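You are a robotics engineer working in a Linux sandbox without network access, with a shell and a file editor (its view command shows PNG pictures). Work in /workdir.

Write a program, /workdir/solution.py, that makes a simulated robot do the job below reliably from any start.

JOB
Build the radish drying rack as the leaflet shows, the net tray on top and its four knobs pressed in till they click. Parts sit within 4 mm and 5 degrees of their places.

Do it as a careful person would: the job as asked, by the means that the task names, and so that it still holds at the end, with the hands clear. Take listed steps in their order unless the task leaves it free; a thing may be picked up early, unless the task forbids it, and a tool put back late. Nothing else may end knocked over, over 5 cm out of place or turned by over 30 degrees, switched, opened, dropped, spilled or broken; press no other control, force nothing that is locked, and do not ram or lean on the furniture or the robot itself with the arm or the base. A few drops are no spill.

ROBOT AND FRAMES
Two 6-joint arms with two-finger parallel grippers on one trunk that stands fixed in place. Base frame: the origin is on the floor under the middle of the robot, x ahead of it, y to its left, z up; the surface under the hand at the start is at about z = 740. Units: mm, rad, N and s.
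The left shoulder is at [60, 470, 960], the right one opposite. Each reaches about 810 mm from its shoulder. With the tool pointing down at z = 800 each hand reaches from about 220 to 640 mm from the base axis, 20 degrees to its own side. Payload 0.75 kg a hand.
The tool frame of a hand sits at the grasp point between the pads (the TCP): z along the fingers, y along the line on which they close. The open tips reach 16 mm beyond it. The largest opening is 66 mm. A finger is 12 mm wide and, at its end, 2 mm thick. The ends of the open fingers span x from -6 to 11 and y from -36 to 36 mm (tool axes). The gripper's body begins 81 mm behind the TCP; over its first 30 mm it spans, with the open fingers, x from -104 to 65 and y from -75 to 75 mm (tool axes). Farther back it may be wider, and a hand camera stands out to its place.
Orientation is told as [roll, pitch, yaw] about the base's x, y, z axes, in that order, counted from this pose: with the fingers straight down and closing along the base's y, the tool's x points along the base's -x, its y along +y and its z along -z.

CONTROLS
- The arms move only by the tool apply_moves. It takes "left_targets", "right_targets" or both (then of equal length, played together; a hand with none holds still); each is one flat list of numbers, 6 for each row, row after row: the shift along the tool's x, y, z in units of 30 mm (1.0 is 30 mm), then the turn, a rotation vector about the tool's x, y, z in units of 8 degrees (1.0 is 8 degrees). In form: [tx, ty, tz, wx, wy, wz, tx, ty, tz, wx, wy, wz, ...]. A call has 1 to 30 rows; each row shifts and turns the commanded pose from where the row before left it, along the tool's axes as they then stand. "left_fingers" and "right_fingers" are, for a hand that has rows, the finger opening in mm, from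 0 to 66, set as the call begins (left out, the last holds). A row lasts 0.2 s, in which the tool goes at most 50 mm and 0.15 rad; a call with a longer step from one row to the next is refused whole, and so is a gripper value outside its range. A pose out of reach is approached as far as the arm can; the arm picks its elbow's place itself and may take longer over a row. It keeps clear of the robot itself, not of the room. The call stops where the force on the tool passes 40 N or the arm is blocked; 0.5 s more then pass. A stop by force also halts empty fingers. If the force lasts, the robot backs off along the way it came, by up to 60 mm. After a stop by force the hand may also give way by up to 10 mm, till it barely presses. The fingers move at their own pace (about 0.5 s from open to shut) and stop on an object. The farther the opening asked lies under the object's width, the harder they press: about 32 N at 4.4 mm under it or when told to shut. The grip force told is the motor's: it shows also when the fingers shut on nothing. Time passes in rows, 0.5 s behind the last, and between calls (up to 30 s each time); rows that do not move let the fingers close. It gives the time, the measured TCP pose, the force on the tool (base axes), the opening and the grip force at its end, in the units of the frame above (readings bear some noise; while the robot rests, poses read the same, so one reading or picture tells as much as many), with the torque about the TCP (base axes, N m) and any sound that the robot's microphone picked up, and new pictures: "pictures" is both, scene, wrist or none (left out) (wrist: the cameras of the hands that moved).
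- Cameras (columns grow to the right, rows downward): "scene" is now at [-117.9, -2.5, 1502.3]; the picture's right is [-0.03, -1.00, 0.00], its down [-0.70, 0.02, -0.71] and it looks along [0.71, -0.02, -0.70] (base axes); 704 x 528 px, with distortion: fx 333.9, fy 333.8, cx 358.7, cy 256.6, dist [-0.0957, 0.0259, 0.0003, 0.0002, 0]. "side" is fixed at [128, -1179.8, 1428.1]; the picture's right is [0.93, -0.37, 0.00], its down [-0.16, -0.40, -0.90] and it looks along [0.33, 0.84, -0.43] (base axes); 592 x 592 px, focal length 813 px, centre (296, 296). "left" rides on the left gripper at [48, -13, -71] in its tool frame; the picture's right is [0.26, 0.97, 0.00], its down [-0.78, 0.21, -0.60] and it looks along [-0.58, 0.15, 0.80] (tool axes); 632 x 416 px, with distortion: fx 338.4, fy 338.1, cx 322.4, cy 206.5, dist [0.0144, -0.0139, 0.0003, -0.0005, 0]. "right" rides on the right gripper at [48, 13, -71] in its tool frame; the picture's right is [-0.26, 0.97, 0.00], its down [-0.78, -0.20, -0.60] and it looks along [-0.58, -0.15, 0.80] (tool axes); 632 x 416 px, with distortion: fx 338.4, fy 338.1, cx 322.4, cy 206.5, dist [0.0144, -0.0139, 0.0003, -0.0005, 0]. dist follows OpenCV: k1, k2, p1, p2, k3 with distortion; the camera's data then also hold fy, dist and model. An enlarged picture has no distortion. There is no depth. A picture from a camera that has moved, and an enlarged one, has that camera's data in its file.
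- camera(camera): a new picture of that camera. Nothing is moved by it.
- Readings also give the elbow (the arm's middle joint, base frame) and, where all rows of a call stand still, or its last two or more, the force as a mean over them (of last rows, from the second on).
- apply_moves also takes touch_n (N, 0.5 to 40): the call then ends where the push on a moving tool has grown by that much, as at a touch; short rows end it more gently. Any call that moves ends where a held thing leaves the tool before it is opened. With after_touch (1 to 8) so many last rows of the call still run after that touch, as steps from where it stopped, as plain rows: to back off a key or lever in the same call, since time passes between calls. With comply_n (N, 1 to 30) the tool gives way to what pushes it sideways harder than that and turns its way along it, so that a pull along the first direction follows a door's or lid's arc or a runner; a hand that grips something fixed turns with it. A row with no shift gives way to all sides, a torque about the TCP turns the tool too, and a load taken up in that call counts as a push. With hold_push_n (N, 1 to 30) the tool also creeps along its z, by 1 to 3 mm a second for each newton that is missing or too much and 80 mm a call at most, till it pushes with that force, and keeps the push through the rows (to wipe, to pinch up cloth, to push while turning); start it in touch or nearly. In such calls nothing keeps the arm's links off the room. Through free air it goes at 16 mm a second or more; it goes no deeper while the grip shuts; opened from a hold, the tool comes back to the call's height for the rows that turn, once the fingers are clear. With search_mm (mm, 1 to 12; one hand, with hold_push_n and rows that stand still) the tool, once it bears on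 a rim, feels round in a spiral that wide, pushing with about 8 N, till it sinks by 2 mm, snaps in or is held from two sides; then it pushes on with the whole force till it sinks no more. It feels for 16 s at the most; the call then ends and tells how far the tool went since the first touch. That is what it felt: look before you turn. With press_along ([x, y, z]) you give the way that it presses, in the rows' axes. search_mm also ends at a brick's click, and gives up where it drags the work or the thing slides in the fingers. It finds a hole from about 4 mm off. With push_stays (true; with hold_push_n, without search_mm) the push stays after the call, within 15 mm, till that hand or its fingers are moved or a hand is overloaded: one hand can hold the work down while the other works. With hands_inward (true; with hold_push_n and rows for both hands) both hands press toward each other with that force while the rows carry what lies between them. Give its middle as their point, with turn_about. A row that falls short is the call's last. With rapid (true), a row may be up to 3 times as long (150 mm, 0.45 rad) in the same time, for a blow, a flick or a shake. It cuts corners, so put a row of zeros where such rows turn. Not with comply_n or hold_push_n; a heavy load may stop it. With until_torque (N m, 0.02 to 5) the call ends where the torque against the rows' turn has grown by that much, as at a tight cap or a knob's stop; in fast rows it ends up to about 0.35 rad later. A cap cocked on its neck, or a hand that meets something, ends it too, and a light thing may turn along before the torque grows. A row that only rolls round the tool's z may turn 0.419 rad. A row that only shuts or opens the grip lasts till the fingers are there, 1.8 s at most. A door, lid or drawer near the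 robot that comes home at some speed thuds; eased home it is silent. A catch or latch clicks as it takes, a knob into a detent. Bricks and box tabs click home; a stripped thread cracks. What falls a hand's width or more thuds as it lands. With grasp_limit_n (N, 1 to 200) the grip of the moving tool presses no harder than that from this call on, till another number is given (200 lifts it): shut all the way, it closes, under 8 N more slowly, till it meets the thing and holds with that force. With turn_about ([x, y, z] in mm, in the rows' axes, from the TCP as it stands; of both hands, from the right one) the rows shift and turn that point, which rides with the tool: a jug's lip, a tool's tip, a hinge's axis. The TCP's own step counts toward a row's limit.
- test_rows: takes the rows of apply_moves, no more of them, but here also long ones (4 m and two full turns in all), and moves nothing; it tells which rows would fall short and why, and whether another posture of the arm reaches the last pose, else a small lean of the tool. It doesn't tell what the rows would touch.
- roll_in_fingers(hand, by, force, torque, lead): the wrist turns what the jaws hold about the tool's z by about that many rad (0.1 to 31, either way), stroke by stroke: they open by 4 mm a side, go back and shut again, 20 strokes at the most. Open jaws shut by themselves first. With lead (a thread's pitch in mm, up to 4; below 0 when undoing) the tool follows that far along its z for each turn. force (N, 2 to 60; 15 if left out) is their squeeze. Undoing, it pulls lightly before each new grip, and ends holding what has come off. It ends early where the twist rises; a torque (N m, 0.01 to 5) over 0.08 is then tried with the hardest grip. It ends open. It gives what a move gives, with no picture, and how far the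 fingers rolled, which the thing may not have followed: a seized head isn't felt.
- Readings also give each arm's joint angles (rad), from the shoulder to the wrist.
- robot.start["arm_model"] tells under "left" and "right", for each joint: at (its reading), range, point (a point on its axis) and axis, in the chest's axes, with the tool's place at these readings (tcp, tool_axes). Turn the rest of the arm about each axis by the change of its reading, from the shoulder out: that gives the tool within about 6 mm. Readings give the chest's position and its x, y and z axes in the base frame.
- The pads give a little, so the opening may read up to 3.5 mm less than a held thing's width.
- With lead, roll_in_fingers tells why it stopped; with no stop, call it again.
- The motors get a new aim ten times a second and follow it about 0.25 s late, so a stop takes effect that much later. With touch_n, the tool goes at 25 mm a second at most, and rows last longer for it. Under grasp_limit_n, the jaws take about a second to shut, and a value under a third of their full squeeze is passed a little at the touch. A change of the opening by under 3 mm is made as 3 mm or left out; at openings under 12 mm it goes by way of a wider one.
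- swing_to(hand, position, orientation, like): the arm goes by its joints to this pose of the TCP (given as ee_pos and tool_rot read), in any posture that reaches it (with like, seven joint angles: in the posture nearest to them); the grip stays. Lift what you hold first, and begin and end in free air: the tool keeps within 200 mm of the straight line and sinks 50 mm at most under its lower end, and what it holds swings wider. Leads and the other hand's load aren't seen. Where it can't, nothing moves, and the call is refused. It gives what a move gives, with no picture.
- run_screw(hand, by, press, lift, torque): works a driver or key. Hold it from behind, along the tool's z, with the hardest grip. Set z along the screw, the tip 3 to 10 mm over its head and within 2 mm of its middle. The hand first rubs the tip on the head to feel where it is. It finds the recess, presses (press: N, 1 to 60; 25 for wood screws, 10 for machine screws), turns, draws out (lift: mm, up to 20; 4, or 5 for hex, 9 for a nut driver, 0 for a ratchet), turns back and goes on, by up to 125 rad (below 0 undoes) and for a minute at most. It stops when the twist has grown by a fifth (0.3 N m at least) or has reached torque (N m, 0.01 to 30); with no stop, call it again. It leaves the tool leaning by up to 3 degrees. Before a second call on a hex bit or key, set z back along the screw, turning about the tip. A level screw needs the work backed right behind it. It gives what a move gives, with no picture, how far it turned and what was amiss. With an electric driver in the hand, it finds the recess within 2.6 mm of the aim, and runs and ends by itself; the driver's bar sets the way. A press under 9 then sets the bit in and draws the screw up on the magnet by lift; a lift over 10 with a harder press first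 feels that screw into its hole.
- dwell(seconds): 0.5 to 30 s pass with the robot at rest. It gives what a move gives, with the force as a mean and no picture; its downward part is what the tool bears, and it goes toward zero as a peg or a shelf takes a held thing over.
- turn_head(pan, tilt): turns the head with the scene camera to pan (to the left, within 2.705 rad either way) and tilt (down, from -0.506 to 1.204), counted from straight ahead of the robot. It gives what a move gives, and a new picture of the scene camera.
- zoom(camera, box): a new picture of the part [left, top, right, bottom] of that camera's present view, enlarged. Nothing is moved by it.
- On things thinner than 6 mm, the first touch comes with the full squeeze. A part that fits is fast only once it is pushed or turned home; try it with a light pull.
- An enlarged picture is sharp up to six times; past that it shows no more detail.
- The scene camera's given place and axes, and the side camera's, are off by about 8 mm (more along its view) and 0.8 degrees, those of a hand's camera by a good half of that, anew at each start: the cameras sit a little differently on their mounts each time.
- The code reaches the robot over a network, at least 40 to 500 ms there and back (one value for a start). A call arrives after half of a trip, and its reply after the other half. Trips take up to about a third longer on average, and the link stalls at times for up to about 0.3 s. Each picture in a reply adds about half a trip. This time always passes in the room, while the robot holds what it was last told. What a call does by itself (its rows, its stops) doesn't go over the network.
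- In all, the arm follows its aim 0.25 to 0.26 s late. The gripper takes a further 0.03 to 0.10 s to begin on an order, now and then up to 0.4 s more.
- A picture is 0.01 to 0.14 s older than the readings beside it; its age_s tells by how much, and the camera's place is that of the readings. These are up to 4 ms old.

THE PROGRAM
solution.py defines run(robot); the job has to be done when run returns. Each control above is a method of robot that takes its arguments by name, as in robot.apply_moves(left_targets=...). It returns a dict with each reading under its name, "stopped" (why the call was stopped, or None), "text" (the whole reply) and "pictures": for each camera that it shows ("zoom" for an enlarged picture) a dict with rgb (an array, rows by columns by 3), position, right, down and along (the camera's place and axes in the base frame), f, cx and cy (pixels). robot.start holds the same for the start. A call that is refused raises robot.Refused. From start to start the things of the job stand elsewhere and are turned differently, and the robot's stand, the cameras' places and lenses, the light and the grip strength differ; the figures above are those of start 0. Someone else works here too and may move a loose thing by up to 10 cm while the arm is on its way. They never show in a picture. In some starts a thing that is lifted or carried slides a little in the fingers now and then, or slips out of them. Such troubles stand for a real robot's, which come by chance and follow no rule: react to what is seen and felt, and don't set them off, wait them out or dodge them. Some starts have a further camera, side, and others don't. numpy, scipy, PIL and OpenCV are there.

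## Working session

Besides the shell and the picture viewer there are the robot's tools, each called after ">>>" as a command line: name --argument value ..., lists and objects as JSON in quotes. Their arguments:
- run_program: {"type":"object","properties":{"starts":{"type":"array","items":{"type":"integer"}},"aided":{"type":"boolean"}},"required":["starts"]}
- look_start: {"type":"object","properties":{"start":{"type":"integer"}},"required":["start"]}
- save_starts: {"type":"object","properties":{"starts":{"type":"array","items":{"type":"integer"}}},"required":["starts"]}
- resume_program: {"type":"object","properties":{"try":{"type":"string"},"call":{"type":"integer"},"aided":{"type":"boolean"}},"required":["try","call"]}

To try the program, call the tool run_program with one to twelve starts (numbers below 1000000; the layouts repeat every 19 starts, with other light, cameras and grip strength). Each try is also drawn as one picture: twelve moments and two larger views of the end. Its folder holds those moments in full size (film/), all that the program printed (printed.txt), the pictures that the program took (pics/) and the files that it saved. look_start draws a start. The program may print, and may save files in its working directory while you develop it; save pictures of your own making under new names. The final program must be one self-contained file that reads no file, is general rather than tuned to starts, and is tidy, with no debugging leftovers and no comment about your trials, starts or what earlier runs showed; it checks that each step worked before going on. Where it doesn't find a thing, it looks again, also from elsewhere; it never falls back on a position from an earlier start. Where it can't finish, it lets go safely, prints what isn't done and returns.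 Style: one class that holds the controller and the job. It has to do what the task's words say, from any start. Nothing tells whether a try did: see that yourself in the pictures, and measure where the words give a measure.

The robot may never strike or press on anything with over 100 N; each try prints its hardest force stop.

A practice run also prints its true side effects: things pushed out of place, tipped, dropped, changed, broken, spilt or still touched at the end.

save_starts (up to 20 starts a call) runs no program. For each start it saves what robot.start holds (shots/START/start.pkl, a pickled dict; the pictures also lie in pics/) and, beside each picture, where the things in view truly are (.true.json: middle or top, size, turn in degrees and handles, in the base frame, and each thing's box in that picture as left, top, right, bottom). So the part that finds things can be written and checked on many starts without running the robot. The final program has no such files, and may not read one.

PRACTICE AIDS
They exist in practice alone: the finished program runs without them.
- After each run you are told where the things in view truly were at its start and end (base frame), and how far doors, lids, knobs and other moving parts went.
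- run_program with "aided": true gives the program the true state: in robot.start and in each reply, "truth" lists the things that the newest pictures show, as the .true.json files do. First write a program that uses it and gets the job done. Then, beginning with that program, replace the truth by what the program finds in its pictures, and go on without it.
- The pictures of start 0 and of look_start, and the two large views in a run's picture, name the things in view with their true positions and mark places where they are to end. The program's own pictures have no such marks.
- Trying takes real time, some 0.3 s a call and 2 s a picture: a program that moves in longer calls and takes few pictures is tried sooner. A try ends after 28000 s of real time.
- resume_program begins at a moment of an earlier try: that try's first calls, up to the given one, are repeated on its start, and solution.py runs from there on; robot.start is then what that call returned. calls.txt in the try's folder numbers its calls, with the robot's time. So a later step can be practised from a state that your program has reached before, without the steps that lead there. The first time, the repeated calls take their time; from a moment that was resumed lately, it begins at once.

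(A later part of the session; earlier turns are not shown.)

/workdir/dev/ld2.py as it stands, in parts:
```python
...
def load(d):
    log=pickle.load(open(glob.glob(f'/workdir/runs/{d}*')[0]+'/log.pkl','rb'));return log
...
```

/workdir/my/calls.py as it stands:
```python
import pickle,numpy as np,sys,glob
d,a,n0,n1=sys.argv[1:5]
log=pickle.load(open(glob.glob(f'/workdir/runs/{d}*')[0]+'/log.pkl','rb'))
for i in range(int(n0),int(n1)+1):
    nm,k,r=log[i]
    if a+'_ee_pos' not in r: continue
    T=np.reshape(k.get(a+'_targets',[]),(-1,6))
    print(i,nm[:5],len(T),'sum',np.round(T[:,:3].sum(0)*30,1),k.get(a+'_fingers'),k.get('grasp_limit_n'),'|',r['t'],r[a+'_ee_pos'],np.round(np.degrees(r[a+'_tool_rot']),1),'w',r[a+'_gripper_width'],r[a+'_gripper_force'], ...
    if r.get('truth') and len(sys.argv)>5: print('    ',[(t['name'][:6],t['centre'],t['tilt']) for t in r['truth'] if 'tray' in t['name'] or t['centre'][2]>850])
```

>>> run_program --starts '[144,147,115,120,89,124,105,45]' --aided true

```text
start 144: the program ran to its end; ended at 1421 s after 790 calls; force stops 0; side effects: none; picture: runs/081_start144/film.png
truly, at the start (base frame, mm): drip tray middle [513.0, -101.0, 756.0], turned -80.0 degrees; slatted tray middle [587.0, 263.0, 756.0], turned -165.0 degrees; net tray middle [438.0, -534.0, 756.0], turned 87.0 degrees; bamboo post middle [356.0, 72.0, 785.0], turned -90.0 degrees; bamboo post middle [386.0, -317.0, 785.0], turned -90.0 degrees; bamboo post middle [404.0, 71.0, 785.0], turned -90.0 degrees; bamboo post middle [434.0, -317.0, 785.0], turned -90.0 degrees; bamboo post middle [452.0, 71.0, 785.0], turned -90.0 degrees; bamboo post middle [482.0, -317.0, 785.0], turned -90.0 degrees; bamboo post middle [500.0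, 71.0, 785.0], turned -90.0 degrees; bamboo post middle [530.0, -317.0, 785.0], turned -90.0 degrees; corner knob middle [353.0, -14.0, 752.0], turned 24.0 degrees; corner knob middle [306.0, -111.0, 752.0], turned -44.0 degrees; corner knob middle [369.0, 276.0, 752.0], turned -77.0 degrees; corner knob middle [341.0, -248.0, 752.0], turned 97.0 degrees; peg board middle [410.0, -317.0, 748.0], turned -90.0 degrees
truly, at the end (base frame, mm): drip tray middle [442.0, -130.0, 756.0], turned -90.0 degrees; slatted tray middle [442.0, -130.0, 846.0], turned 90.0 degrees; net tray middle [442.0, -131.0, 936.0], turned -90.0 degrees; bamboo post middle [510.0, -20.0, 801.0], turned -72.0 degrees; bamboo post middle [510.0, -240.0, 801.0], turned -104.0 degrees; bamboo post middle [374.0, -20.0, 801.0], turned -105.0 degrees; bamboo post middle [374.0, -240.0, 801.0], turned -75.0 degrees; bamboo post middle [510.0, -21.0, 891.0], turned -120.0 degrees; bamboo post middle [510.0, -241.0, 891.0], turned -102.0 degrees; bamboo post middle [374.0, -21.0, 891.0], turned -91.0 degrees; bamboo post middle [374.0, -241.0, 891.0], turned -104.0 degrees; corner knob middle [374.0, -21.0, 957.0], turned 50.0 degrees; corner knob middle [374.0, -241.0, 957.0], turned -74.0 degrees; corner knob middle [510.0, -21.0, 957.0], turned 89.0 degrees; corner knob middle [510.0, -241.0, 957.0], turned -56.0 degrees
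The rack is built and its four knobs have clicked.
791 calls 1420s cpu 297 | 672:the knob is not where it was

start 147: the program ran to its end; ended at 1669 s after 865 calls; force stops 0; side effects: none; picture: runs/081_start147/film.png
truly, at the start (base frame, mm): drip tray middle [597.0, 70.0, 756.0], turned -161.0 degrees; slatted tray middle [511.0, 414.0, 756.0], turned 4.0 degrees; net tray middle [483.0, -295.0, 756.0], turned 32.0 degrees; bamboo post middle [420.0, 271.0, 785.0], turned -91.0 degrees; bamboo post middle [436.0, -117.0, 785.0], turned -90.0 degrees; bamboo post middle [468.0, 270.0, 785.0], turned -91.0 degrees; bamboo post middle [484.0, -117.0, 785.0], turned -90.0 degrees; bamboo post middle [516.0, 269.0, 785.0], turned -91.0 degrees; bamboo post middle [532.0, -117.0, 785.0], turned -90.0 degrees; bamboo post middle [564.0, 269.0, 785.0], turned -91.0 degrees; bamboo post middle [580.0, -117.0, 785.0], turned -90.0 degrees; corner knob middle [341.0, 27.0, 752.0], turned -84.0 degrees; corner knob middle [389.0, -37.0, 752.0], turned -20.0 degrees; corner knob middle [671.0, 263.0, 752.0], turned -179.0 degrees; corner knob middle [312.0, -51.0, 752.0], turned 130.0 degrees; peg board middle [460.0, -117.0, 748.0], turned -90.0 degrees
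truly, at the end (base frame, mm): drip tray middle [445.0, 71.0, 756.0], turned -90.0 degrees; slatted tray middle [445.0, 71.0, 846.0], turned -90.0 degrees; net tray middle [445.0, 71.0, 936.0], turned 90.0 degrees; bamboo post middle [513.0, 182.0, 801.0], turned -89.0 degrees; bamboo post middle [514.0, -38.0, 801.0], turned -71.0 degrees; bamboo post middle [377.0, 181.0, 801.0], turned -120.0 degrees; bamboo post middle [378.0, -39.0, 801.0], turned -59.0 degrees; bamboo post middle [513.0, 182.0, 891.0], turned -105.0 degrees; bamboo post middle [514.0, -38.0, 891.0], turned -79.0 degrees; bamboo post middle [377.0, 181.0, 891.0], turned -90.0 degrees; bamboo post middle [378.0, -39.0, 891.0], turned -90.0 degrees; corner knob middle [513.0, 182.0, 957.0], turned 77.0 degrees; corner knob middle [378.0, -39.0, 957.0], turned -105.0 degrees; corner knob middle [377.0, 181.0, 957.0], turned 101.0 degrees; corner knob middle [514.0, -38.0, 957.0], turned -82.0 degrees
The rack is built and its four knobs have clicked.
866 calls 1667s cpu 329 | 606:the net tray is not where it was

start 115: the program ran to its end; ended at 3385 s after 1976 calls; force stops 0; side effects: none; picture: runs/081_start115/film.png
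truly, at the start (base frame, mm): drip tray middle [592.0, -52.0, 756.0], turned 73.0 degrees; slatted tray middle [666.0, 328.0, 756.0], turned 61.0 degrees; net tray middle [526.0, -505.0, 756.0], turned -72.0 degrees; bamboo post middle [486.0, 127.0, 785.0], turned -90.0 degrees; bamboo post middle [486.0, -267.0, 785.0], turned -90.0 degrees; bamboo post middle [534.0, 127.0, 785.0], turned -90.0 degrees; bamboo post middle [534.0, -267.0, 785.0], turned -90.0 degrees; bamboo post middle [582.0, 127.0, 785.0], turned -90.0 degrees; bamboo post middle [582.0, -267.0, 785.0], turned -90.0 degrees; bamboo post middle [630.0, 127.0, 785.0], turned -90.0 degrees; bamboo post middle [630.0, -267.0, 785.0], turned -90.0 degrees; corner knob middle [365.0, -60.0, 752.0], turned -105.0 degrees; corner knob middle [461.0, -310.0, 752.0], turned 130.0 degrees; corner knob middle [443.0, 60.0, 752.0], turned -88.0 degrees; corner knob middle [426.0, -148.0, 752.0], turned 107.0 degrees; peg board middle [510.0, -267.0, 748.0], turned -90.0 degrees
truly, at the end (base frame, mm): drip tray middle [485.0, -47.0, 756.0], turned 18.0 degrees; slatted tray middle [485.0, -47.0, 846.0], turned 18.0 degrees; net tray middle [485.0, -47.0, 936.0], turned 18.0 degrees; bamboo post middle [610.0, -78.0, 891.0], turned 18.0 degrees; bamboo post middle [568.0, 52.0, 801.0], turned -57.0 degrees; bamboo post middle [401.0, -146.0, 891.0], turned 92.0 degrees; bamboo post middle [359.0, -17.0, 801.0], turned 17.0 degrees; bamboo post middle [611.0, -78.0, 801.0], turned 33.0 degrees; bamboo post middle [568.0, 51.0, 891.0], turned 151.0 degrees; bamboo post middle [401.0, -146.0, 801.0], turned -147.0 degrees; bamboo post middle [359.0, -17.0, 891.0], turned -42.0 degrees; corner knob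 middle [457.0, 62.0, 752.0], turned -27.0 degrees; corner knob middle [610.0, -78.0, 957.0], turned -92.0 degrees; corner knob middle [439.0, 33.0, 752.0], turned 178.0 degrees; corner knob middle [359.0, -17.0, 957.0], turned -114.0 degrees
Not done: knobs (a knob is not to be found).
1977 calls 3385s cpu 510 | 607:the knob slipped out of the left hand | 739:a knob is not to be found | 758:a knob is not to be found | 776:a knob is not to be found | 794:a knob is not to be found | 1831:a knob is not to be found | 1849:a knob is not to be found | 1867:a knob is not to be found | 1885:a knob is not to be found | 1903:a knob is not to be found | 1921:a knob is not to be found | 1939:a knob is not to be found | 1957:a knob is not to be found | 1975:a knob is not to be found

start 120: the program ran to its end; ended at 1631 s after 842 calls; force stops 0; side effects: none; picture: runs/081_start120/film.png
truly, at the start (base frame, mm): drip tray middle [564.0, 6.0, 756.0], turned 1.0 degrees; slatted tray middle [486.0, 343.0, 756.0], turned 165.0 degrees; net tray middle [536.0, -404.0, 756.0], turned 177.0 degrees; bamboo post middle [496.0, 159.0, 785.0], turned -79.0 degrees; bamboo post middle [506.0, -231.0, 785.0], turned -93.0 degrees; bamboo post middle [543.0, 168.0, 785.0], turned -79.0 degrees; bamboo post middle [554.0, -233.0, 785.0], turned -93.0 degrees; bamboo post middle [590.0, 178.0, 785.0], turned -79.0 degrees; bamboo post middle [602.0, -235.0, 785.0], turned -93.0 degrees; bamboo post middle [638.0, 187.0, 785.0], turned -79.0 degrees; bamboo post middle [650.0, -238.0, 785.0], turned -93.0 degrees; corner knob middle [376.0, -68.0, 752.0], turned -49.0 degrees; corner knob middle [465.0, -133.0, 752.0], turned 38.0 degrees; corner knob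 middle [339.0, 174.0, 752.0], turned 123.0 degrees; corner knob middle [359.0, -383.0, 752.0], turned 83.0 degrees; peg board middle [520.0, 164.0, 748.0], turned -79.0 degrees
truly, at the end (base frame, mm): drip tray middle [463.0, -39.0, 756.0], turned -72.0 degrees; slatted tray middle [463.0, -40.0, 846.0], turned 108.0 degrees; net tray middle [463.0, -40.0, 936.0], turned -72.0 degrees; bamboo post middle [493.0, 86.0, 801.0], turned -73.0 degrees; bamboo post middle [562.0, -123.0, 801.0], turned -90.0 degrees; bamboo post middle [364.0, 44.0, 801.0], turned -117.0 degrees; bamboo post middle [433.0, -165.0, 801.0], turned -72.0 degrees; bamboo post middle [493.0, 86.0, 891.0], turned -102.0 degrees; bamboo post middle [562.0, -123.0, 891.0], turned -86.0 degrees; bamboo post middle [364.0, 43.0, 891.0], turned -122.0 degrees; bamboo post middle [433.0, -165.0, 891.0], turned -72.0 degrees; corner knob middle [562.0, -123.0, 957.0], turned -78.0 degrees; corner knob middle [433.0, -166.0, 957.0], turned -105.0 degrees; corner knob middle [493.0, 86.0, 957.0], turned 77.0 degrees; corner knob middle [364.0, 43.0, 957.0], turned -179.0 degrees
The rack is built and its four knobs have clicked.
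843 calls 1629s cpu 351 | 119:the right arm cannot reach

start 89: the program ran to its end; ended at 1929 s after 962 calls; force stops 0; side effects: none; picture: runs/081_start89/film.png
truly, at the start (base frame, mm): drip tray middle [587.0, 186.0, 756.0], turned 72.0 degrees; slatted tray middle [509.0, 619.0, 756.0], turned 51.0 degrees; net tray middle [499.0, -182.0, 756.0], turned 110.0 degrees; bamboo post middle [407.0, 413.0, 785.0], turned -88.0 degrees; bamboo post middle [427.0, -1.0, 785.0], turned -90.0 degrees; bamboo post middle [455.0, 414.0, 785.0], turned -88.0 degrees; bamboo post middle [475.0, -1.0, 785.0], turned -90.0 degrees; bamboo post middle [503.0, 416.0, 785.0], turned -88.0 degrees; bamboo post middle [523.0, 0.0, 785.0], turned -90.0 degrees; bamboo post middle [551.0, 417.0, 785.0], turned -88.0 degrees; bamboo post middle [571.0, 0.0, 785.0], turned -90.0 degrees; corner knob middle [350.0, 77.0, 752.0], turned -30.0 degrees; corner knob middle [329.0, -95.0, 752.0], turned -7.0 degrees; corner knob middle [405.0, 137.0, 752.0], turned 145.0 degrees; corner knob middle [327.0, 282.0, 752.0], turned 155.0 degrees; peg board middle [451.0, -1.0, 748.0], turned -90.0 degrees
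truly, at the end (base frame, mm): drip tray middle [449.0, 184.0, 756.0], turned 89.0 degrees; slatted tray middle [448.0, 184.0, 846.0], turned 89.0 degrees; net tray middle [448.0, 184.0, 936.0], turned 89.0 degrees; bamboo post middle [518.0, 293.0, 801.0], turned -31.0 degrees; bamboo post middle [515.0, 73.0, 801.0], turned -76.0 degrees; bamboo post middle [382.0, 295.0, 801.0], turned -106.0 degrees; bamboo post middle [379.0, 75.0, 801.0], turned -124.0 degrees; bamboo post middle [518.0, 293.0, 891.0], turned -105.0 degrees; bamboo post middle [515.0, 73.0, 891.0], turned -76.0 degrees; bamboo post middle [382.0, 295.0, 891.0], turned -107.0 degrees; bamboo post middle [378.0, 75.0, 891.0], turned -77.0 degrees; corner knob middle [378.0, 76.0, 957.0], turned -37.0 degrees; corner knob middle [382.0, 296.0, 957.0], turned 63.0 degrees; corner knob middle [514.0, 73.0, 957.0], turned -80.0 degrees; corner knob middle [518.0, 293.0, 957.0], turned 107.0 degrees; peg board middle [430.0, 414.0, 748.0], turned -88.0 degrees
The rack is built and its four knobs have clicked.
963 calls 1926s cpu 244 | 139:the knob is not where it was

start 124: the program ran to its end; ended at 1434 s after 825 calls; force stops 0; side effects: none; picture: runs/081_start124/film.png
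truly, at the start (base frame, mm): drip tray middle [459.0, -74.0, 756.0], turned 88.0 degrees; slatted tray middle [449.0, 397.0, 756.0], turned -11.0 degrees; net tray middle [482.0, -506.0, 756.0], turned -113.0 degrees; bamboo post middle [499.0, 179.0, 785.0], turned -85.0 degrees; bamboo post middle [398.0, -270.0, 785.0], turned -84.0 degrees; bamboo post middle [547.0, 183.0, 785.0], turned -85.0 degrees; bamboo post middle [446.0, -265.0, 785.0], turned -84.0 degrees; bamboo post middle [595.0, 187.0, 785.0], turned -85.0 degrees; bamboo post middle [493.0, -259.0, 785.0], turned -84.0 degrees; bamboo post middle [643.0, 191.0, 785.0], turned -85.0 degrees; bamboo post middle [541.0, -254.0, 785.0], turned -84.0 degrees; corner knob middle [341.0, -54.0, 752.0], turned -74.0 degrees; corner knob middle [300.0, 69.0, 752.0], turned 6.0 degrees; corner knob middle [386.0, 101.0, 752.0], turned -109.0 degrees; corner knob middle [298.0, -107.0, 752.0], turned -98.0 degrees; peg board middle [422.0, -267.0, 748.0], turned -84.0 degrees
truly, at the end (base frame, mm): drip tray middle [503.0, -49.0, 756.0], turned 105.0 degrees; slatted tray middle [503.0, -50.0, 846.0], turned 105.0 degrees; net tray middle [503.0, -50.0, 936.0], turned -75.0 degrees; bamboo post middle [541.0, 74.0, 801.0], turned -76.0 degrees; bamboo post middle [597.0, -139.0, 801.0], turned -76.0 degrees; bamboo post middle [409.0, 40.0, 801.0], turned -108.0 degrees; bamboo post middle [465.0, -173.0, 801.0], turned -75.0 degrees; bamboo post middle [541.0, 74.0, 891.0], turned -90.0 degrees; bamboo post middle [597.0, -139.0, 891.0], turned -91.0 degrees; bamboo post middle [410.0, 40.0, 891.0], turned -91.0 degrees; bamboo post middle [465.0, -173.0, 891.0], turned -76.0 degrees; corner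 knob middle [410.0, 39.0, 957.0], turned -99.0 degrees; corner knob middle [465.0, -173.0, 957.0], turned -147.0 degrees; corner knob middle [541.0, 74.0, 957.0], turned 99.0 degrees; corner knob middle [597.0, -139.0, 957.0], turned -89.0 degrees
The rack is built and its four knobs have clicked.
826 calls 1433s cpu 542 | 50:the knob is not where it was | 67:the left arm stopped: stopped in row 3 (left hand): the held thing left the tool; the commanded pose is now the measured one | 651:the left arm stopped: stopped in row 7 (left hand): the held thing left the tool; the commanded pose is now the measured one

start 105: the program ran to its end; ended at 1309 s after 735 calls; force stops 0; side effects: none; picture: runs/081_start105/film.png
truly, at the start (base frame, mm): drip tray middle [459.0, -74.0, 756.0], turned 88.0 degrees; slatted tray middle [449.0, 397.0, 756.0], turned -11.0 degrees; net tray middle [482.0, -506.0, 756.0], turned -113.0 degrees; bamboo post middle [499.0, 179.0, 785.0], turned -85.0 degrees; bamboo post middle [398.0, -270.0, 785.0], turned -84.0 degrees; bamboo post middle [547.0, 183.0, 785.0], turned -85.0 degrees; bamboo post middle [446.0, -265.0, 785.0], turned -84.0 degrees; bamboo post middle [595.0, 187.0, 785.0], turned -85.0 degrees; bamboo post middle [493.0, -259.0, 785.0], turned -84.0 degrees; bamboo post middle [643.0, 191.0, 785.0], turned -85.0 degrees; bamboo post middle [541.0, -254.0, 785.0], turned -84.0 degrees; corner knob middle [341.0, -54.0, 752.0], turned -74.0 degrees; corner knob middle [300.0, 69.0, 752.0], turned 6.0 degrees; corner knob middle [386.0, 101.0, 752.0], turned -109.0 degrees; corner knob middle [298.0, -107.0, 752.0], turned -98.0 degrees; peg board middle [422.0, -267.0, 748.0],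 turned -84.0 degrees
truly, at the end (base frame, mm): drip tray middle [465.0, -14.0, 756.0], turned 90.0 degrees; slatted tray middle [465.0, -14.0, 846.0], turned -90.0 degrees; net tray middle [465.0, -14.0, 936.0], turned -90.0 degrees; bamboo post middle [534.0, 96.0, 801.0], turned -105.0 degrees; bamboo post middle [532.0, -124.0, 801.0], turned -77.0 degrees; bamboo post middle [398.0, 97.0, 801.0], turned -104.0 degrees; bamboo post middle [396.0, -124.0, 801.0], turned -77.0 degrees; bamboo post middle [534.0, 95.0, 891.0], turned -108.0 degrees; bamboo post middle [533.0, -125.0, 891.0], turned -60.0 degrees; bamboo post middle [398.0, 97.0, 891.0], turned -120.0 degrees; bamboo post middle [396.0, -124.0, 891.0], turned -60.0 degrees; corner knob middle [398.0, 96.0, 957.0], turned 125.0 degrees; corner knob middle [396.0, -124.0, 957.0], turned 163.0 degrees; corner knob middle [534.0, 95.0, 957.0], turned 79.0 degrees; corner knob middle [532.0, -125.0, 957.0], turned -99.0 degrees
The rack is built and its four knobs have clicked.
736 calls 1308s cpu 406

start 45: the program ran to its end; ended at 2719 s after 1556 calls; force stops 0; side effects: rack post4 on the floor; picture: runs/081_start45/film.png
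truly, at the start (base frame, mm): drip tray middle [498.0, 20.0, 756.0], turned -73.0 degrees; slatted tray middle [492.0, 481.0, 756.0], turned -138.0 degrees; net tray middle [548.0, -322.0, 756.0], turned 175.0 degrees; bamboo post middle [428.0, 213.0, 785.0], turned -85.0 degrees; bamboo post middle [436.0, -167.0, 785.0], turned -90.0 degrees; bamboo post middle [475.0, 217.0, 785.0], turned -85.0 degrees; bamboo post middle [484.0, -167.0, 785.0], turned -90.0 degrees; bamboo post middle [523.0, 220.0, 785.0], turned -85.0 degrees; bamboo post middle [532.0, -167.0, 785.0], turned -90.0 degrees; bamboo post middle [571.0, 224.0, 785.0], turned -85.0 degrees; bamboo post middle [580.0, -167.0, 785.0], turned -90.0 degrees; corner knob middle [349.0, 36.0, 752.0], turned -54.0 degrees; corner knob middle [311.0, -253.0, 752.0], turned 125.0 degrees; corner knob middle [342.0, 265.0, 752.0], turned 12.0 degrees; corner knob middle [677.0, -108.0, 752.0], turned -157.0 degrees; peg board middle [452.0, 215.0, 748.0], turned -85.0 degrees
truly, at the end (base frame, mm): drip tray middle [470.0, 10.0, 756.0], turned -89.0 degrees; slatted tray middle [456.0, 400.0, 756.0], turned -90.0 degrees; net tray middle [458.0, -378.0, 756.0], turned 90.0 degrees; bamboo post middle [550.0, 250.0, 749.0], turned 55.0 degrees; bamboo post middle [400.0, 119.0, 801.0], turned -28.0 degrees; bamboo post middle [455.0, 138.0, 749.0], turned 93.0 degrees; bamboo post middle [535.0, 122.0, 801.0], turned -73.0 degrees; bamboo post middle [209.0, 284.0, 10.0], turned -57.0 degrees; bamboo post middle [539.0, 178.0, 765.0], turned 23.0 degrees; bamboo post middle [511.0, 174.0, 765.0], turned 5.0 degrees; bamboo post middle [596.0, 239.0, 757.0], turned -21.0 degrees; corner knob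 middle [390.0, -269.0, 777.0], turned 55.0 degrees; corner knob middle [526.0, -488.0, 777.0], turned 24.0 degrees; corner knob middle [390.0, -489.0, 777.0], turned -103.0 degrees; corner knob middle [454.0, -579.0, 752.0], turned -90.0 degrees
Not done: lower posts, slatted tray, upper posts, net tray, knobs (the post is not where it was).
1557 calls 2719s cpu 459 | 748:a knob is out of reach | 757:a knob is out of reach | 764:a knob is out of reach | 771:a knob is out of reach | 1165:the post is not where it was | 1252:the post is not where it was | 1385:the post is not where it was | 1406:the post is not where it was | 1427:the post is not where it was | 1448:the post is not where it was | 1470:the post is not where it was | 1492:the post is not where it was | 1513:the post is not where it was | 1534:the post is not where it was | 1555:the post is not where it was
```

```bash
cd /workdir; grep -n -B16 -A3 "knob slipped" runs/081_start115/dbg.txt | cut -c1-210; grep "survey\|MOVE knob\|!!!\|HEARD thud" runs/081_start115/dbg.txt | awk -F'[][ ]' '$2>560' | cut -c1-250 | head -40
```

```text
294-[579 990s]     glide n=2 from 1.6 -0.1 15.9 to -0.3 -0.1 13.1 F 1.6 1.0 -1.8
295-[583 993s]     glide n=4 from -0.3 -0.1 13.1 to -0.5 -0.1 4.3 F 1.2 1.8 -0.2
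296-[586 996s]     glide n=3 from -0.5 -0.1 4.3 to 1.0 -0.1 0.5 F 1.8 2.3 2.4
297-[587 998s]     bear net tray went 0.0 0.1 -0.2 F 2.2 2.0 8.5 t0 z936 sway 000100 -> t0 z936 sway 000100
298-[587 998s]   lower True 0.7 -0.5 0.9 0.7 -0.8 -0.4
299-[590 1002s]   look r net tray rel 0.5 -0.9 -1.2 moved 0.6 -0.7 -0.3 a=0.89/159 all=0.82/242 
300-[590 1002s]   left OK 0.1 -0.1 89.7 tilt 0.3
301-[595 1010s] survey {} drip tray 477,-62,0; board 498,-281,-0; board 506,113,0; knob 351,-174,12; knob 409,272,12; knob 437,42,12; knob 447,-321,12 built 11
302-[595 1010s] MOVE knob 408.7 271.9 751.6 -> 561.5 35.5 954.3 left cost 2.9 tilt-in-hand 90
303-[597 1023s]   look l knob rel 0.4 0.6 0.3 moved 0.3 0.6 0.0 a=0.92/85 all=0.92/85 
304-[598 1024s]     square n=1 off -0.2 -0.3 0.1
305-[601 1027s]     settle z=18.4 n=1 off 0.1 0.1 -0.5 F 0.5 -0.4 1.5
306-[602 1029s]   grip 23.2
307-[605 1032s]     lift n=3 1.5 -0.7 30.9 F 2.2 -2.2 -1.6
308-[606 1033s]   look l   hold 1.8 0.3 13.1 -0.1 -1.2 -0.2 a=0.87/100 w=23.2 tilt 90 t91 z770 
309-[607 1042s] HEARD thud
310:[607 1042s] !!! the knob slipped out of the left hand < send<drive<travel<leave<leave<move<move
311-[626 1093s] survey {'knob': 2} drip tray 477,-62,0; board 498,-281,-0; board 506,114,0; knob 351,-174,12; knob 447,-321,12 built 11
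312-[626 1093s] MOVE knob 350.7 -174.3 751.6 -> 351.5 -30.3 954.3 right cost 4.1 tilt-in-hand 51
313-[628 1100s]   look r knob rel 0.2 1.0 0.4 moved 0.1 0.6 0.0 a=0.71/69 all=0.71/69 
[595 1010s] survey {} drip tray 477,-62,0; board 498,-281,-0; board 506,113,0; knob 351,-174,12; knob 409,272,12; knob 437,42,12; knob 447,-321,12 built 11
[595 1010s] MOVE knob 408.7 271.9 751.6 -> 561.5 35.5 954.3 left cost 2.9 tilt-in-hand 90
[607 1042s] HEARD thud
[607 1042s] !!! the knob slipped out of the left hand < send<drive<travel<leave<leave<move<move
[626 1093s] survey {'knob': 2} drip tray 477,-62,0; board 498,-281,-0; board 506,114,0; knob 351,-174,12; knob 447,-321,12 built 11
[626 1093s] MOVE knob 350.7 -174.3 751.6 -> 351.5 -30.3 954.3 right cost 4.1 tilt-in-hand 51
[680 1178s] MOVE knob 446.5 -320.8 751.6 -> 600.9 -94.5 954.3 right cost 4.0 tilt-in-hand 65
[739 1266s] !!! a knob is not to be found < fill_corner<advance<advance
[758 1320s] survey {'knob': 2} drip tray 477,-62,0; board 498,-281,-0; board 506,114,0 built 13
[758 1320s] !!! a knob is not to be found < fill_corner<advance<advance
[776 1367s] survey {'knob': 2} drip tray 477,-62,0; board 498,-281,-0; board 506,114,0 built 13
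[776 1367s] !!! a knob is not to be found < fill_corner<advance<advance
[794 1416s] survey {'knob': 2} drip tray 477,-62,0; board 498,-281,-0; board 506,114,-0 built 13
[794 1416s] !!! a knob is not to be found < fill_corner<advance<advance
[812 1463s] survey {'knob': 2} drip tray 477,-62,0; board 498,-281,-0; board 506,114,0 built 13
[862 1571s] survey {'knob': 2} net tray 451,379,0; drip tray 477,-62,0; board 498,-281,-0; board 506,114,-0 built 10
[1128 1937s] survey {'knob': 2} net tray 451,379,0; slatted tray 471,-500,0; drip tray 477,-62,0; board 497,-282,0; board 506,114,-0 built 5
[1522 2496s] survey {'knob': 2} net tray 451,379,0; slatted tray 471,-500,-0; drip tray 477,-61,0; board 495,-283,0; board 504,114,0 built 5
[1576 2599s] survey {'knob': 2} net tray 451,379,0; drip tray 477,-61,0; board 495,-283,0; board 504,114,0 built 6
[1770 2886s] survey {'knob': 2} net tray 451,379,0; drip tray 477,-61,0; board 497,-280,0; board 504,114,0 built 10
[1831 3001s] survey {'knob': 2} drip tray 477,-61,0; board 497,-280,0; board 504,114,0 built 13
[1831 3001s] !!! a knob is not to be found < fill_corner<advance<advance
[1849 3048s] survey {'knob': 2} drip tray 477,-61,0; board 497,-280,0; board 504,114,0 built 13
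[1849 3048s] !!! a knob is not to be found < fill_corner<advance<advance
[1867 3096s] survey {'knob': 2} drip tray 477,-61,0; board 497,-280,0; board 504,114,0 built 13
[1867 3096s] !!! a knob is not to be found < fill_corner<advance<advance
[1885 3144s] survey {'knob': 2} drip tray 477,-61,0; board 497,-280,0; board 504,114,0 built 13
[1885 3144s] !!! a knob is not to be found < fill_corner<advance<advance
[1903 3191s] survey {'knob': 2} drip tray 477,-61,0; board 497,-280,0; board 504,114,0 built 13
[1903 3191s] !!! a knob is not to be found < fill_corner<advance<advance
[1921 3239s] survey {'knob': 2} drip tray 477,-61,0; board 497,-280,0; board 504,114,0 built 13
[1921 3239s] !!! a knob is not to be found < fill_corner<advance<advance
[1939 3287s] survey {'knob': 2} drip tray 477,-61,0; board 497,-280,0; board 504,114,0 built 13
[1939 3287s] !!! a knob is not to be found < fill_corner<advance<advance
[1957 3334s] survey {'knob': 2} drip tray 477,-61,0; board 497,-280,0; board 504,114,0 built 13
[1957 3334s] !!! a knob is not to be found < fill_corner<advance<advance
[1975 3382s] survey {'knob': 2} drip tray 477,-61,0; board 497,-280,0; board 504,114,0 built 13
[1975 3382s] !!! a knob is not to be found < fill_corner<advance<advance
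```

```bash
cd /workdir && grep "survey\|MOVE\|!!!\|HEARD thud\|BASE\|site\|PUT\|NO ROOM" runs/081_start45/dbg.txt | cut -c1-230 | head -70
```

```text
[10 15s] survey {} net tray 539,-324,-0; slatted tray 487,481,0; drip tray 491,20,0; board 445,214,0; board 451,-168,0; knob 340,267,12; knob 344,32,12; knob 300,-250,12; knob 666,-112,12 built 1
[48 150s] survey {} net tray 539,-324,-0; slatted tray 487,481,0; drip tray 491,20,-0; board 445,214,-0; board 451,-168,0; knob 340,267,12; knob 344,32,12; knob 300,-250,12; knob 667,-112,12 built 1
[48 150s] MOVE knob 344.2 32.3 751.6 -> 450.0 -540.0 751.6 right cost 1.3 tilt-in-hand 102
[78 229s] BASE 490.9 19.5 740.0 -73
[90 281s]   site 460.0 10.0 740.0 90 got 462.1 9.4 740.0 -89
[95 288s] survey {} net tray 539,-324,0; slatted tray 487,481,0; drip tray 462,10,0; board 445,214,-0; board 452,-168,0; knob 340,266,12; knob 447,-547,12; knob 300,-250,12; knob 667,-112,12 built 1
[95 288s] MOVE post 420.9 212.5 756.0 -> 526.9 122.0 772.0 left cost 1.0 tilt-in-hand 18
[133 344s] MOVE post 469.5 216.6 756.0 -> 391.2 118.7 772.0 left cost 0.9 tilt-in-hand 18
[168 383s] MOVE post 571.5 -168.4 756.0 -> 533.8 -96.8 772.0 right cost 1.2 tilt-in-hand 18
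[221 449s] MOVE post 427.5 -168.2 756.0 -> 395.8 -101.5 772.0 right cost 0.9 tilt-in-hand 18
[305 539s] survey {} net tray 539,-324,0; slatted tray 487,481,0; drip tray 462,10,0; board 443,216,-0; board 453,-168,0; knob 340,267,12; knob 447,-547,12; knob 300,-250,12; knob 666,-112,12 built 5
[305 539s] MOVE slatted tray 486.8 480.8 740.0 -> 461.7 10.4 830.0 left cost 1.4 tilt-in-hand 12
[369 619s] survey {} net tray 539,-324,-0; drip tray 462,10,0; board 443,216,-0; board 453,-168,0; knob 340,267,12; knob 447,-547,12; knob 300,-250,12; knob 666,-112,12 built 6
[369 619s] MOVE post 515.0 221.7 756.0 -> 527.2 121.9 862.0 left cost 0.9 tilt-in-hand 18
[405 672s] MOVE post 563.7 226.0 756.0 -> 391.5 119.8 861.9 left cost 0.8 tilt-in-hand 18
[473 746s] MOVE post 477.2 -168.1 756.0 -> 533.3 -96.9 862.6 right cost 1.2 tilt-in-hand 18
[506 794s] MOVE post 524.9 -169.0 756.0 -> 395.6 -102.2 862.0 right cost 1.0 tilt-in-hand 18
[548 859s] survey {} net tray 539,-324,0; drip tray 462,10,0; board 442,217,-0; board 453,-168,0; knob 340,267,12; knob 447,-547,12; knob 300,-250,12; knob 667,-113,12 built 10
[548 859s] MOVE net tray 539.3 -323.6 740.0 -> 461.9 10.3 920.0 right cost 1.9 tilt-in-hand 24
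[593 932s] survey {} drip tray 462,10,0; board 442,217,-0; board 453,-168,0; knob 340,267,12; knob 447,-547,12; knob 300,-250,12; knob 667,-112,12 built 11
[593 932s] MOVE knob 339.8 266.5 751.7 -> 527.7 122.0 954.3 left cost 3.6 tilt-in-hand 102
[643 1003s] MOVE knob 299.9 -250.4 751.6 -> 392.3 119.6 954.3 right cost 3.2 tilt-in-hand 78
[694 1091s] MOVE knob 447.3 -546.7 751.6 -> 532.9 -97.3 954.6 right cost 2.8 tilt-in-hand 90
[748 1171s] !!! a knob is out of reach < fill_corner<advance<advance
[757 1192s] survey {} drip tray 462,11,0; board 442,217,-0; board 453,-168,0; knob 668,-111,12 built 14
[757 1192s] !!! a knob is out of reach < fill_corner<advance<advance
[764 1211s] survey {} drip tray 462,11,0; board 442,217,-0; board 453,-168,0; knob 667,-111,12 built 14
[764 1211s] !!! a knob is out of reach < fill_corner<advance<advance
[771 1230s] survey {} drip tray 462,11,0; board 443,217,-0; board 453,-168,-0; knob 667,-111,12 built 14
[771 1230s] !!! a knob is out of reach < fill_corner<advance<advance
[778 1248s] survey {} drip tray 462,11,0; board 443,217,-0; board 453,-168,-0; knob 666,-111,12 built 14
[778 1248s] MOVE net tray 462.1 10.6 920.0 -> 450.0 -380.0 740.0 right cost 2.0 tilt-in-hand 24
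[817 1325s] survey {} net tray 449,-380,0; drip tray 462,11,0; board 442,217,0; board 453,-168,0; knob 667,-113,12 built 10
[817 1325s] MOVE post 526.9 122.3 862.0 -> 322.9 207.0 756.0 left cost 1.2 tilt-in-hand 18
[869 1385s] MOVE post 391.5 120.0 862.0 -> 372.2 210.7 756.0 left cost 1.1 tilt-in-hand 18
[933 1459s] MOVE post 532.7 -96.6 862.0 -> 333.1 -167.1 756.0 right cost 1.3 tilt-in-hand 18
[984 1527s] MOVE post 396.2 -101.8 862.0 -> 418.8 214.7 756.0 left cost 1.8 tilt-in-hand 34
[1023 1584s] MOVE slatted tray 462.4 11.3 830.0 -> 450.0 400.0 740.0 left cost 1.5 tilt-in-hand 12
[1056 1634s] survey {} net tray 449,-380,0; slatted tray 450,400,0; drip tray 462,10,0; board 441,217,0; board 453,-168,0; knob 667,-112,12 built 5
[1056 1634s] MOVE post 526.9 122.1 772.0 -> 465.4 219.2 756.0 left cost 1.1 tilt-in-hand 18
[1091 1686s] MOVE post 391.8 119.3 772.0 -> 512.5 224.3 756.0 left cost 1.1 tilt-in-hand 18
[1127 1730s] MOVE post 533.8 -96.8 772.0 -> 560.4 229.3 756.0 left cost 5.9 tilt-in-hand 50
[1163 1776s] HEARD thud
[1164 1777s] HEARD thud
[1165 1778s] !!! the post is not where it was < look<look<leave<leave<move<move<lay_aside
[1184 1836s] survey {'post': 2} net tray 449,-380,0; slatted tray 450,400,0; drip tray 463,10,-0; board 453,-168,0; board 510,181,-0; knob 667,-112,12; post 532,122,9; post 478,140,9; post 568,232,9 built 2
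[1184 1836s] MOVE knob 666.6 -111.8 751.6 -> 450.0 -580.0 751.6 right cost 12.2 tilt-in-hand 135
[1216 1886s] MOVE post 396.9 -101.6 772.0 -> 381.1 -167.9 756.0 right cost 1.1 tilt-in-hand 18
[1249 1936s] MOVE post 486.2 177.3 756.0 -> 527.7 119.9 772.0 left cost 1.2 tilt-in-hand 18
[1252 1948s] !!! the post is not where it was < look<look<seize<seize<move<move<fill_corner
[1270 2005s] survey {'post': 2} net tray 449,-380,0; slatted tray 450,400,0; drip tray 462,10,0; board 452,-169,0; board 510,181,0; knob 448,-579,12; post 532,122,9; post 478,140,9; post 568,233,9 built 1
[1270 2005s] MOVE post 332.4 -168.1 756.0 -> 528.1 121.1 772.0 left cost 3.1 tilt-in-hand 34
[1340 2095s] MOVE post 381.5 -168.0 756.0 -> 392.8 118.7 772.0 right cost 1.8 tilt-in-hand 34
[1381 2154s] MOVE post 486.3 177.4 756.0 -> 396.0 -102.3 772.0 left cost 1.7 tilt-in-hand 34
[1385 2171s] !!! the post is not where it was < look<look<seize<seize<move<move<fill_corner
[1403 2228s] survey {'post': 1} net tray 449,-380,0; slatted tray 450,400,0; drip tray 462,10,0; board 452,-169,0; board 510,181,0; knob 448,-579,12; post 532,122,9; post 565,130,9; post 478,140,9; post 567,232,9; post 248,-127,9 
[1403 2228s] MOVE post 486.4 177.3 756.0 -> 392.2 118.3 772.0 left cost 1.5 tilt-in-hand 0
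[1406 2239s] !!! the post is not where it was < look<look<seize<seize<move<move<fill_corner
[1424 2295s] survey {'post': 1} net tray 449,-380,-0; slatted tray 450,400,0; drip tray 462,10,0; board 452,-169,0; board 510,181,0; knob 448,-579,12; post 532,122,9; post 565,130,9; post 478,140,9; post 568,232,9; post 248,-128,9
[1424 2295s] MOVE post 486.4 177.4 756.0 -> 392.2 118.3 772.0 left cost 2.8 tilt-in-hand 20
[1427 2306s] !!! the post is not where it was < look<look<seize<seize<move<move<fill_corner
[1445 2363s] survey {'post': 2} net tray 449,-380,0; slatted tray 450,400,0; drip tray 462,10,0; board 452,-169,0; board 510,181,0; knob 448,-579,12; post 532,122,9; post 565,130,9; post 478,140,9; post 568,232,9 built 2
[1445 2363s] MOVE post 486.4 177.4 756.0 -> 392.1 118.3 772.0 left cost 3.3 tilt-in-hand 35
[1448 2373s] !!! the post is not where it was < look<look<seize<seize<move<move<fill_corner
[1466 2430s] survey {'post': 2} net tray 449,-380,0; slatted tray 450,400,-0; drip tray 462,10,-0; board 452,-169,0; board 510,181,0; knob 448,-579,12; post 532,122,9; post 566,130,9; post 478,140,9; post 568,232,9 built 2
[1466 2430s] MOVE post 486.4 177.3 756.0 -> 392.2 118.3 772.0 left cost 3.1 tilt-in-hand 42
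[1470 2442s] !!! the post is not where it was < look<look<seize<seize<move<move<fill_corner
[1489 2501s] survey {'post': 2} net tray 449,-380,0; slatted tray 450,400,0; drip tray 462,10,0; board 452,-169,0; board 510,181,0; knob 448,-579,12; post 532,122,9; post 565,130,9; post 478,140,9; post 568,232,9 built 2
[1489 2501s] MOVE post 486.4 177.3 756.0 -> 392.1 118.4 772.0 left cost 3.6 tilt-in-hand 10
[1492 2512s] !!! the post is not where it was < look<look<seize<seize<move<move<fill_corner
```

```bash
cd /workdir && awk '/^\[1127 /,/^\[1165 /' runs/081_start45/dbg.txt | cut -c1-190; python my/calls.py 081_start45 left 1150 1165 | cut -c1-190; ls runs/081_start45/fit_11[3-6]* runs/081_start115/fit_06[0-2]*; ls runs/081_start115/pics | awk -F_ '$1>605 && $1<628' | grep png
```

```text
[1127 1730s]   look l post rel 0.1 0.1 0.1 moved -0.2 0.3 0.2 a=1.00/91 all=1.00/167 
[1127 1730s]   left OK 72.1 -0.1 16.2 tilt 0.4
[1127 1730s] MOVE post 533.8 -96.8 772.0 -> 560.4 229.3 756.0 left cost 5.9 tilt-in-hand 50
[1129 1735s]   look l post rel 0.6 -1.3 1.8 moved 0.4 -1.0 0.1 a=0.95/80 all=0.95/84 
[1129 1735s]     square n=0 off -0.2 1.1 0.1
[1134 1740s]     settle z=80.5 n=3 off 1.4 -1.8 3.0 F -0.6 2.2 1.2
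[1135 1741s]   grip 17.0
[1139 1746s]     lift n=4 2.2 -1.1 39.0 F -4.3 4.8 -0.1
[1140 1747s]   look l   hold 0.7 0.1 1.1 0.2 -0.8 -0.2 a=0.81/120
[1143 1758s]   look l board rel 0.4 0.1 0.5 moved 0.2 0.3 -0.0 a=0.94/31 all=0.77/145  hold 0.1 -0.1 -0.1 0.0 0.1 -0.0 a=0.73/116
[1145 1760s]     settle z=34.0 n=2 off 0.5 0.8 -1.3 F -4.9 1.4 0.6
[1146 1761s]     square n=1 off -0.1 0.3 -0.1
[1151 1765s]     glide n=4 from 1.9 0.9 30.6 to -0.5 0.1 16.9 F 0.8 -0.1 1.4
[1152 1766s]   look l board rel 0.1 -0.8 0.4 moved -0.0 -0.6 0.0 a=1.00/5 all=0.86/73  hold 0.1 -0.0 -0.1 0.0 -0.1 -0.0 a=0.75/114
[1155 1769s]     glide n=3 from -0.5 -0.1 16.5 to -1.2 0.1 13.5 F 0.6 -0.3 1.1
[1159 1772s]     glide n=4 from -1.2 0.1 13.5 to -1.0 0.5 4.3 F 1.6 -0.1 1.1
[1161 1773s]     glide n=2 from -1.0 0.5 4.3 to -1.2 0.8 0.5 F 0.7 0.7 0.9
[1162 1774s]     bear post went -0.0 -0.3 -0.9 F 0.0 0.1 0.9 t2 z787 sway 0 -> t2 z786 sway 0
[1162 1774s]   lower True 1.0 -1.6 -0.4 0.7 0.8 -0.7
[1163 1776s] HEARD thud
[1164 1777s] HEARD thud
[1165 1778s]   look l post rel -1.7 -2.0 0.7 moved -1.6 -1.7 0.2 a=0.09/65 all=0.05/184 
1150 apply 1 sum [ 2.5  0.1 -0.9] None None | 1764.6 [570.4, 230.3, 832.6] [  2.5 -51.3 -99. ] w 17.0 32.9 F [2.0, -0.9, 1.1] None None
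1151 apply 1 sum [ 1.2  0.1 -0.3] None None | 1765.4 [570.5, 231.1, 831.6] [  2.5 -51.3 -98.9] w 17.0 32.6 F [0.8, -0.1, 1.4] None None
1152 apply 1 sum [0. 0. 0.] None None | 1766.2 [570.4, 231.2, 831.4] [  2.5 -51.3 -98.9] w 17.0 33.2 F [-0.8, -0.3, 0.6] None None
1153 apply 1 sum [-0.6  0.   0.9] None None | 1767.2 [570.3, 231.2, 831.1] [  2.4 -51.3 -98.8] w 17.0 33.0 F [0.1, -0.1, 0.8] None None
1154 apply 1 sum [0.8 0.1 0.5] None None | 1768.0 [570.2, 231.3, 830.9] [  2.3 -51.3 -98.8] w 17.0 33.1 F [-0.6, -0.6, 1.2] None None
1155 apply 1 sum [ 2.1 -0.3  2.6] None None | 1768.7 [569.9, 231.4, 828.4] [  2.3 -51.3 -98.8] w 17.0 33.1 F [0.6, -0.3, 1.1] None None
1156 apply 1 sum [ 1.7 -0.   1.4] None None | 1769.5 [569.7, 231.6, 826.3] [  2.3 -51.3 -98.8] w 17.0 33.3 F [0.1, 0.1, 1.8] None None
1157 apply 1 sum [ 2.  -0.1  1.4] None None | 1770.2 [570.4, 231.2, 824.9] [  2.5 -51.4 -98.8] w 17.0 32.7 F [-1.4, 1.2, 3.4] None None
1158 apply 1 sum [ 2.6 -0.3  2.1] None None | 1771.0 [570.4, 231.9, 820.7] [  2.7 -51.5 -99. ] w 17.0 33.2 F [1.4, -0.1, 1.3] None None
1159 apply 1 sum [ 0.6 -0.1  0.6] None None | 1771.8 [570.0, 232.1, 819.1] [  2.6 -51.4 -98.9] w 17.0 33.0 F [1.6, -0.1, 1.1] None None
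1160 apply 1 sum [ 1.2 -0.2  1.1] None None | 1772.5 [570.2, 232.2, 817.5] [  2.6 -51.4 -98.9] w 17.0 33.5 F [0.9, -0.1, 0.9] None None
1161 apply 1 sum [ 1.6 -0.1  1.5] None None | 1773.3 [569.9, 232.3, 815.3] [  2.5 -51.3 -98.8] w 17.0 33.1 F [0.7, 0.7, 0.9] None None
1162 apply 3 sum [ 1.2 -0.4  0.6] None None | 1774.5 [569.9, 232.0, 814.4] [  2.6 -51.3 -98.8] w 17.0 32.6 F [0.0, 0.1, 0.9] None None
1163 apply 2 sum [0. 0. 0.] 39.368863434945474 None | 1775.6 [568.8, 230.9, 813.3] [  2.5 -51.4 -98.9] w 39.1 0.0 F [0.0, -0.3, 1.1] None thud
1164 apply 5 sum [-14.9   5.2 -58. ] None None | 1777.2 [574.6, 265.8, 845.5] [  0.2 -51.7 -97. ] w 39.1 0.1 F [5.2, -0.8, -1.5] None thud
1165 apply 1 sum [0. 0. 0.] None None | 1778.0 [574.5, 265.9, 845.7] [  0.2 -51.7 -97. ] w 39.1 0.0 F [5.2, 0.0, -3.0] None None
runs/081_start115/fit_0606_hold.jpg
runs/081_start115/fit_0628_knob.jpg
runs/081_start45/fit_1140_hold.jpg
runs/081_start45/fit_1143_board.jpg
runs/081_start45/fit_1152_board.jpg
runs/081_start45/fit_1165_post.jpg
607_right.png
608_zoom.png
618_right.png
619_zoom.png
```

```bash
cd /workdir && cat dev/replay.py dev/u1.py; python - <<'E'
import pickle,cv2,numpy as np
log=pickle.load(open('runs/081_start115/log.pkl','rb'))
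ims=[]
for i in range(606,627):
    nm,k,r=log[i]
    for c,p in r.get('pictures',{}).items():
        im=cv2.imdecode(p['rgb'],1)[...,::-1];print(i,nm,c,im.shape,end='; ')
        if c!='scene': ims.append(cv2.resize(im,(632,416)))
print([ (t['centre'],t['yaw'],t['tilt']) for t in log[626][2]['truth'] if 'knob' in t['name']])
ims=ims[:9]
while len(ims)%3: ims.append(ims[0]*0)
cv2.imwrite('my/v.png',np.vstack([np.hstack(ims[i:i+3]) for i in range(0,len(ims),3)]))
E
```

```text
# replays a try offline up to a call, with the try's own code; gives the builder and the module's globals
import glob,pickle,os,sys,cv2,numpy as np,types,tempfile
class Stop(BaseException): pass
def decode(r):
    r=dict(r);r['pictures']={k:dict(p,rgb=cv2.imdecode(p['rgb'],1) if p['rgb'].ndim<3 else p['rgb']) for k,p in r.get('pictures',{}).items()};return r
def state(d,N):
    D=glob.glob(f'/workdir/runs/{d}*')[0];f=f'{D}/state_{N}.pkl'
    if os.path.exists(f): return pickle.load(open(f,'rb'))
    log=pickle.load(open(D+'/log.pkl','rb'));cwd=os.getcwd();os.chdir(tempfile.mkdtemp())
    G={'__name__':'x'};exec(open(D+'/solution.py').read(),G)
    class Fake:
        start=log[0][2];Refused=KeyError;n=0
        def __getattr__(s,name):
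            def g(**k):
                Fake.n+=1
                if Fake.n>N: raise Stop
                assert log[Fake.n][0]==name,(Fake.n,name,log[Fake.n][0])
                return decode(log[Fake.n][2])
            return g
    b=G['RackBuilder'](Fake())
    try: b.work()
    except Stop: pass
    os.chdir(cwd);st={k:v for k,v in b.__dict__.items() if k!='robot'};pickle.dump(st,open(f,'wb'));return st
def collect(d,method='look'):
    """States (and arguments) just before each call of a method, with the number of calls made by then."""
    D=glob.glob(f'/workdir/runs/{d}*')[0];f=f'{D}/states_{method}.pkl'
    if os.path.exists(f): return pickle.load(open(f,'rb'))
    log=pickle.load(open(D+'/log.pkl','rb'));cwd=os.getcwd();os.chdir(tempfile.mkdtemp())
    G={'__name__':'x'};exec(open(D+'/solution.py').read(),G);out=[]
    class Fake:
        start=log[0][2];Refused=KeyError;n=0
        def __getattr__(s,name):
            def g(**k):
                Fake.n+=1
                if Fake.n>=len(log) or log[Fake.n][0]!=name: raise Stop
                return decode(log[Fake.n][2])
            return g
    B=G['RackBuilder'];orig=getattr(B,method)
    def hook(s,*a,**k):
        out.append((Fake.n,pickle.dumps(({k:v for k,v in s.__dict__.items() if k not in('robot','head_picture')},a))));return orig(s,*a,**k)
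    setattr(B,method,hook)
    try: B(Fake()).work()
    except Stop: pass
    os.chdir(cwd);pickle.dump(out,open(f,'wb'));return out
if __name__=='__main__':
    for d in sys.argv[1:]: print(d,len(collect(d)))
_X=X
class X(_X):
    def __init__(s,robot):
        super().__init__(robot)
        s.__dict__.update(pickle.load(open('/workdir/runs/074_start124/state_734.pkl','rb')));s.missed=[]
606 apply_moves left (416, 632, 3); 610 turn_head scene (528, 704, 3); 611 zoom zoom (525, 704, 3); 612 zoom zoom (525, 704, 3); 613 zoom zoom (525, 704, 3); 615 apply_moves left (416, 632, 3); 617 apply_moves left (416, 632, 3); 619 apply_moves left (416, 632, 3); 622 apply_moves right (416, 632, 3); 624 apply_moves right (416, 632, 3); 626 apply_moves right (416, 632, 3); [([457.0, 62.0, 752.0], -27.0, 90), ([461.0, -310.0, 752.0], 130.0, 90), ([439.0, 33.0, 752.0], 178.0, 90), ([356.0, -161.0, 752.0], 91.0, 90)]
```

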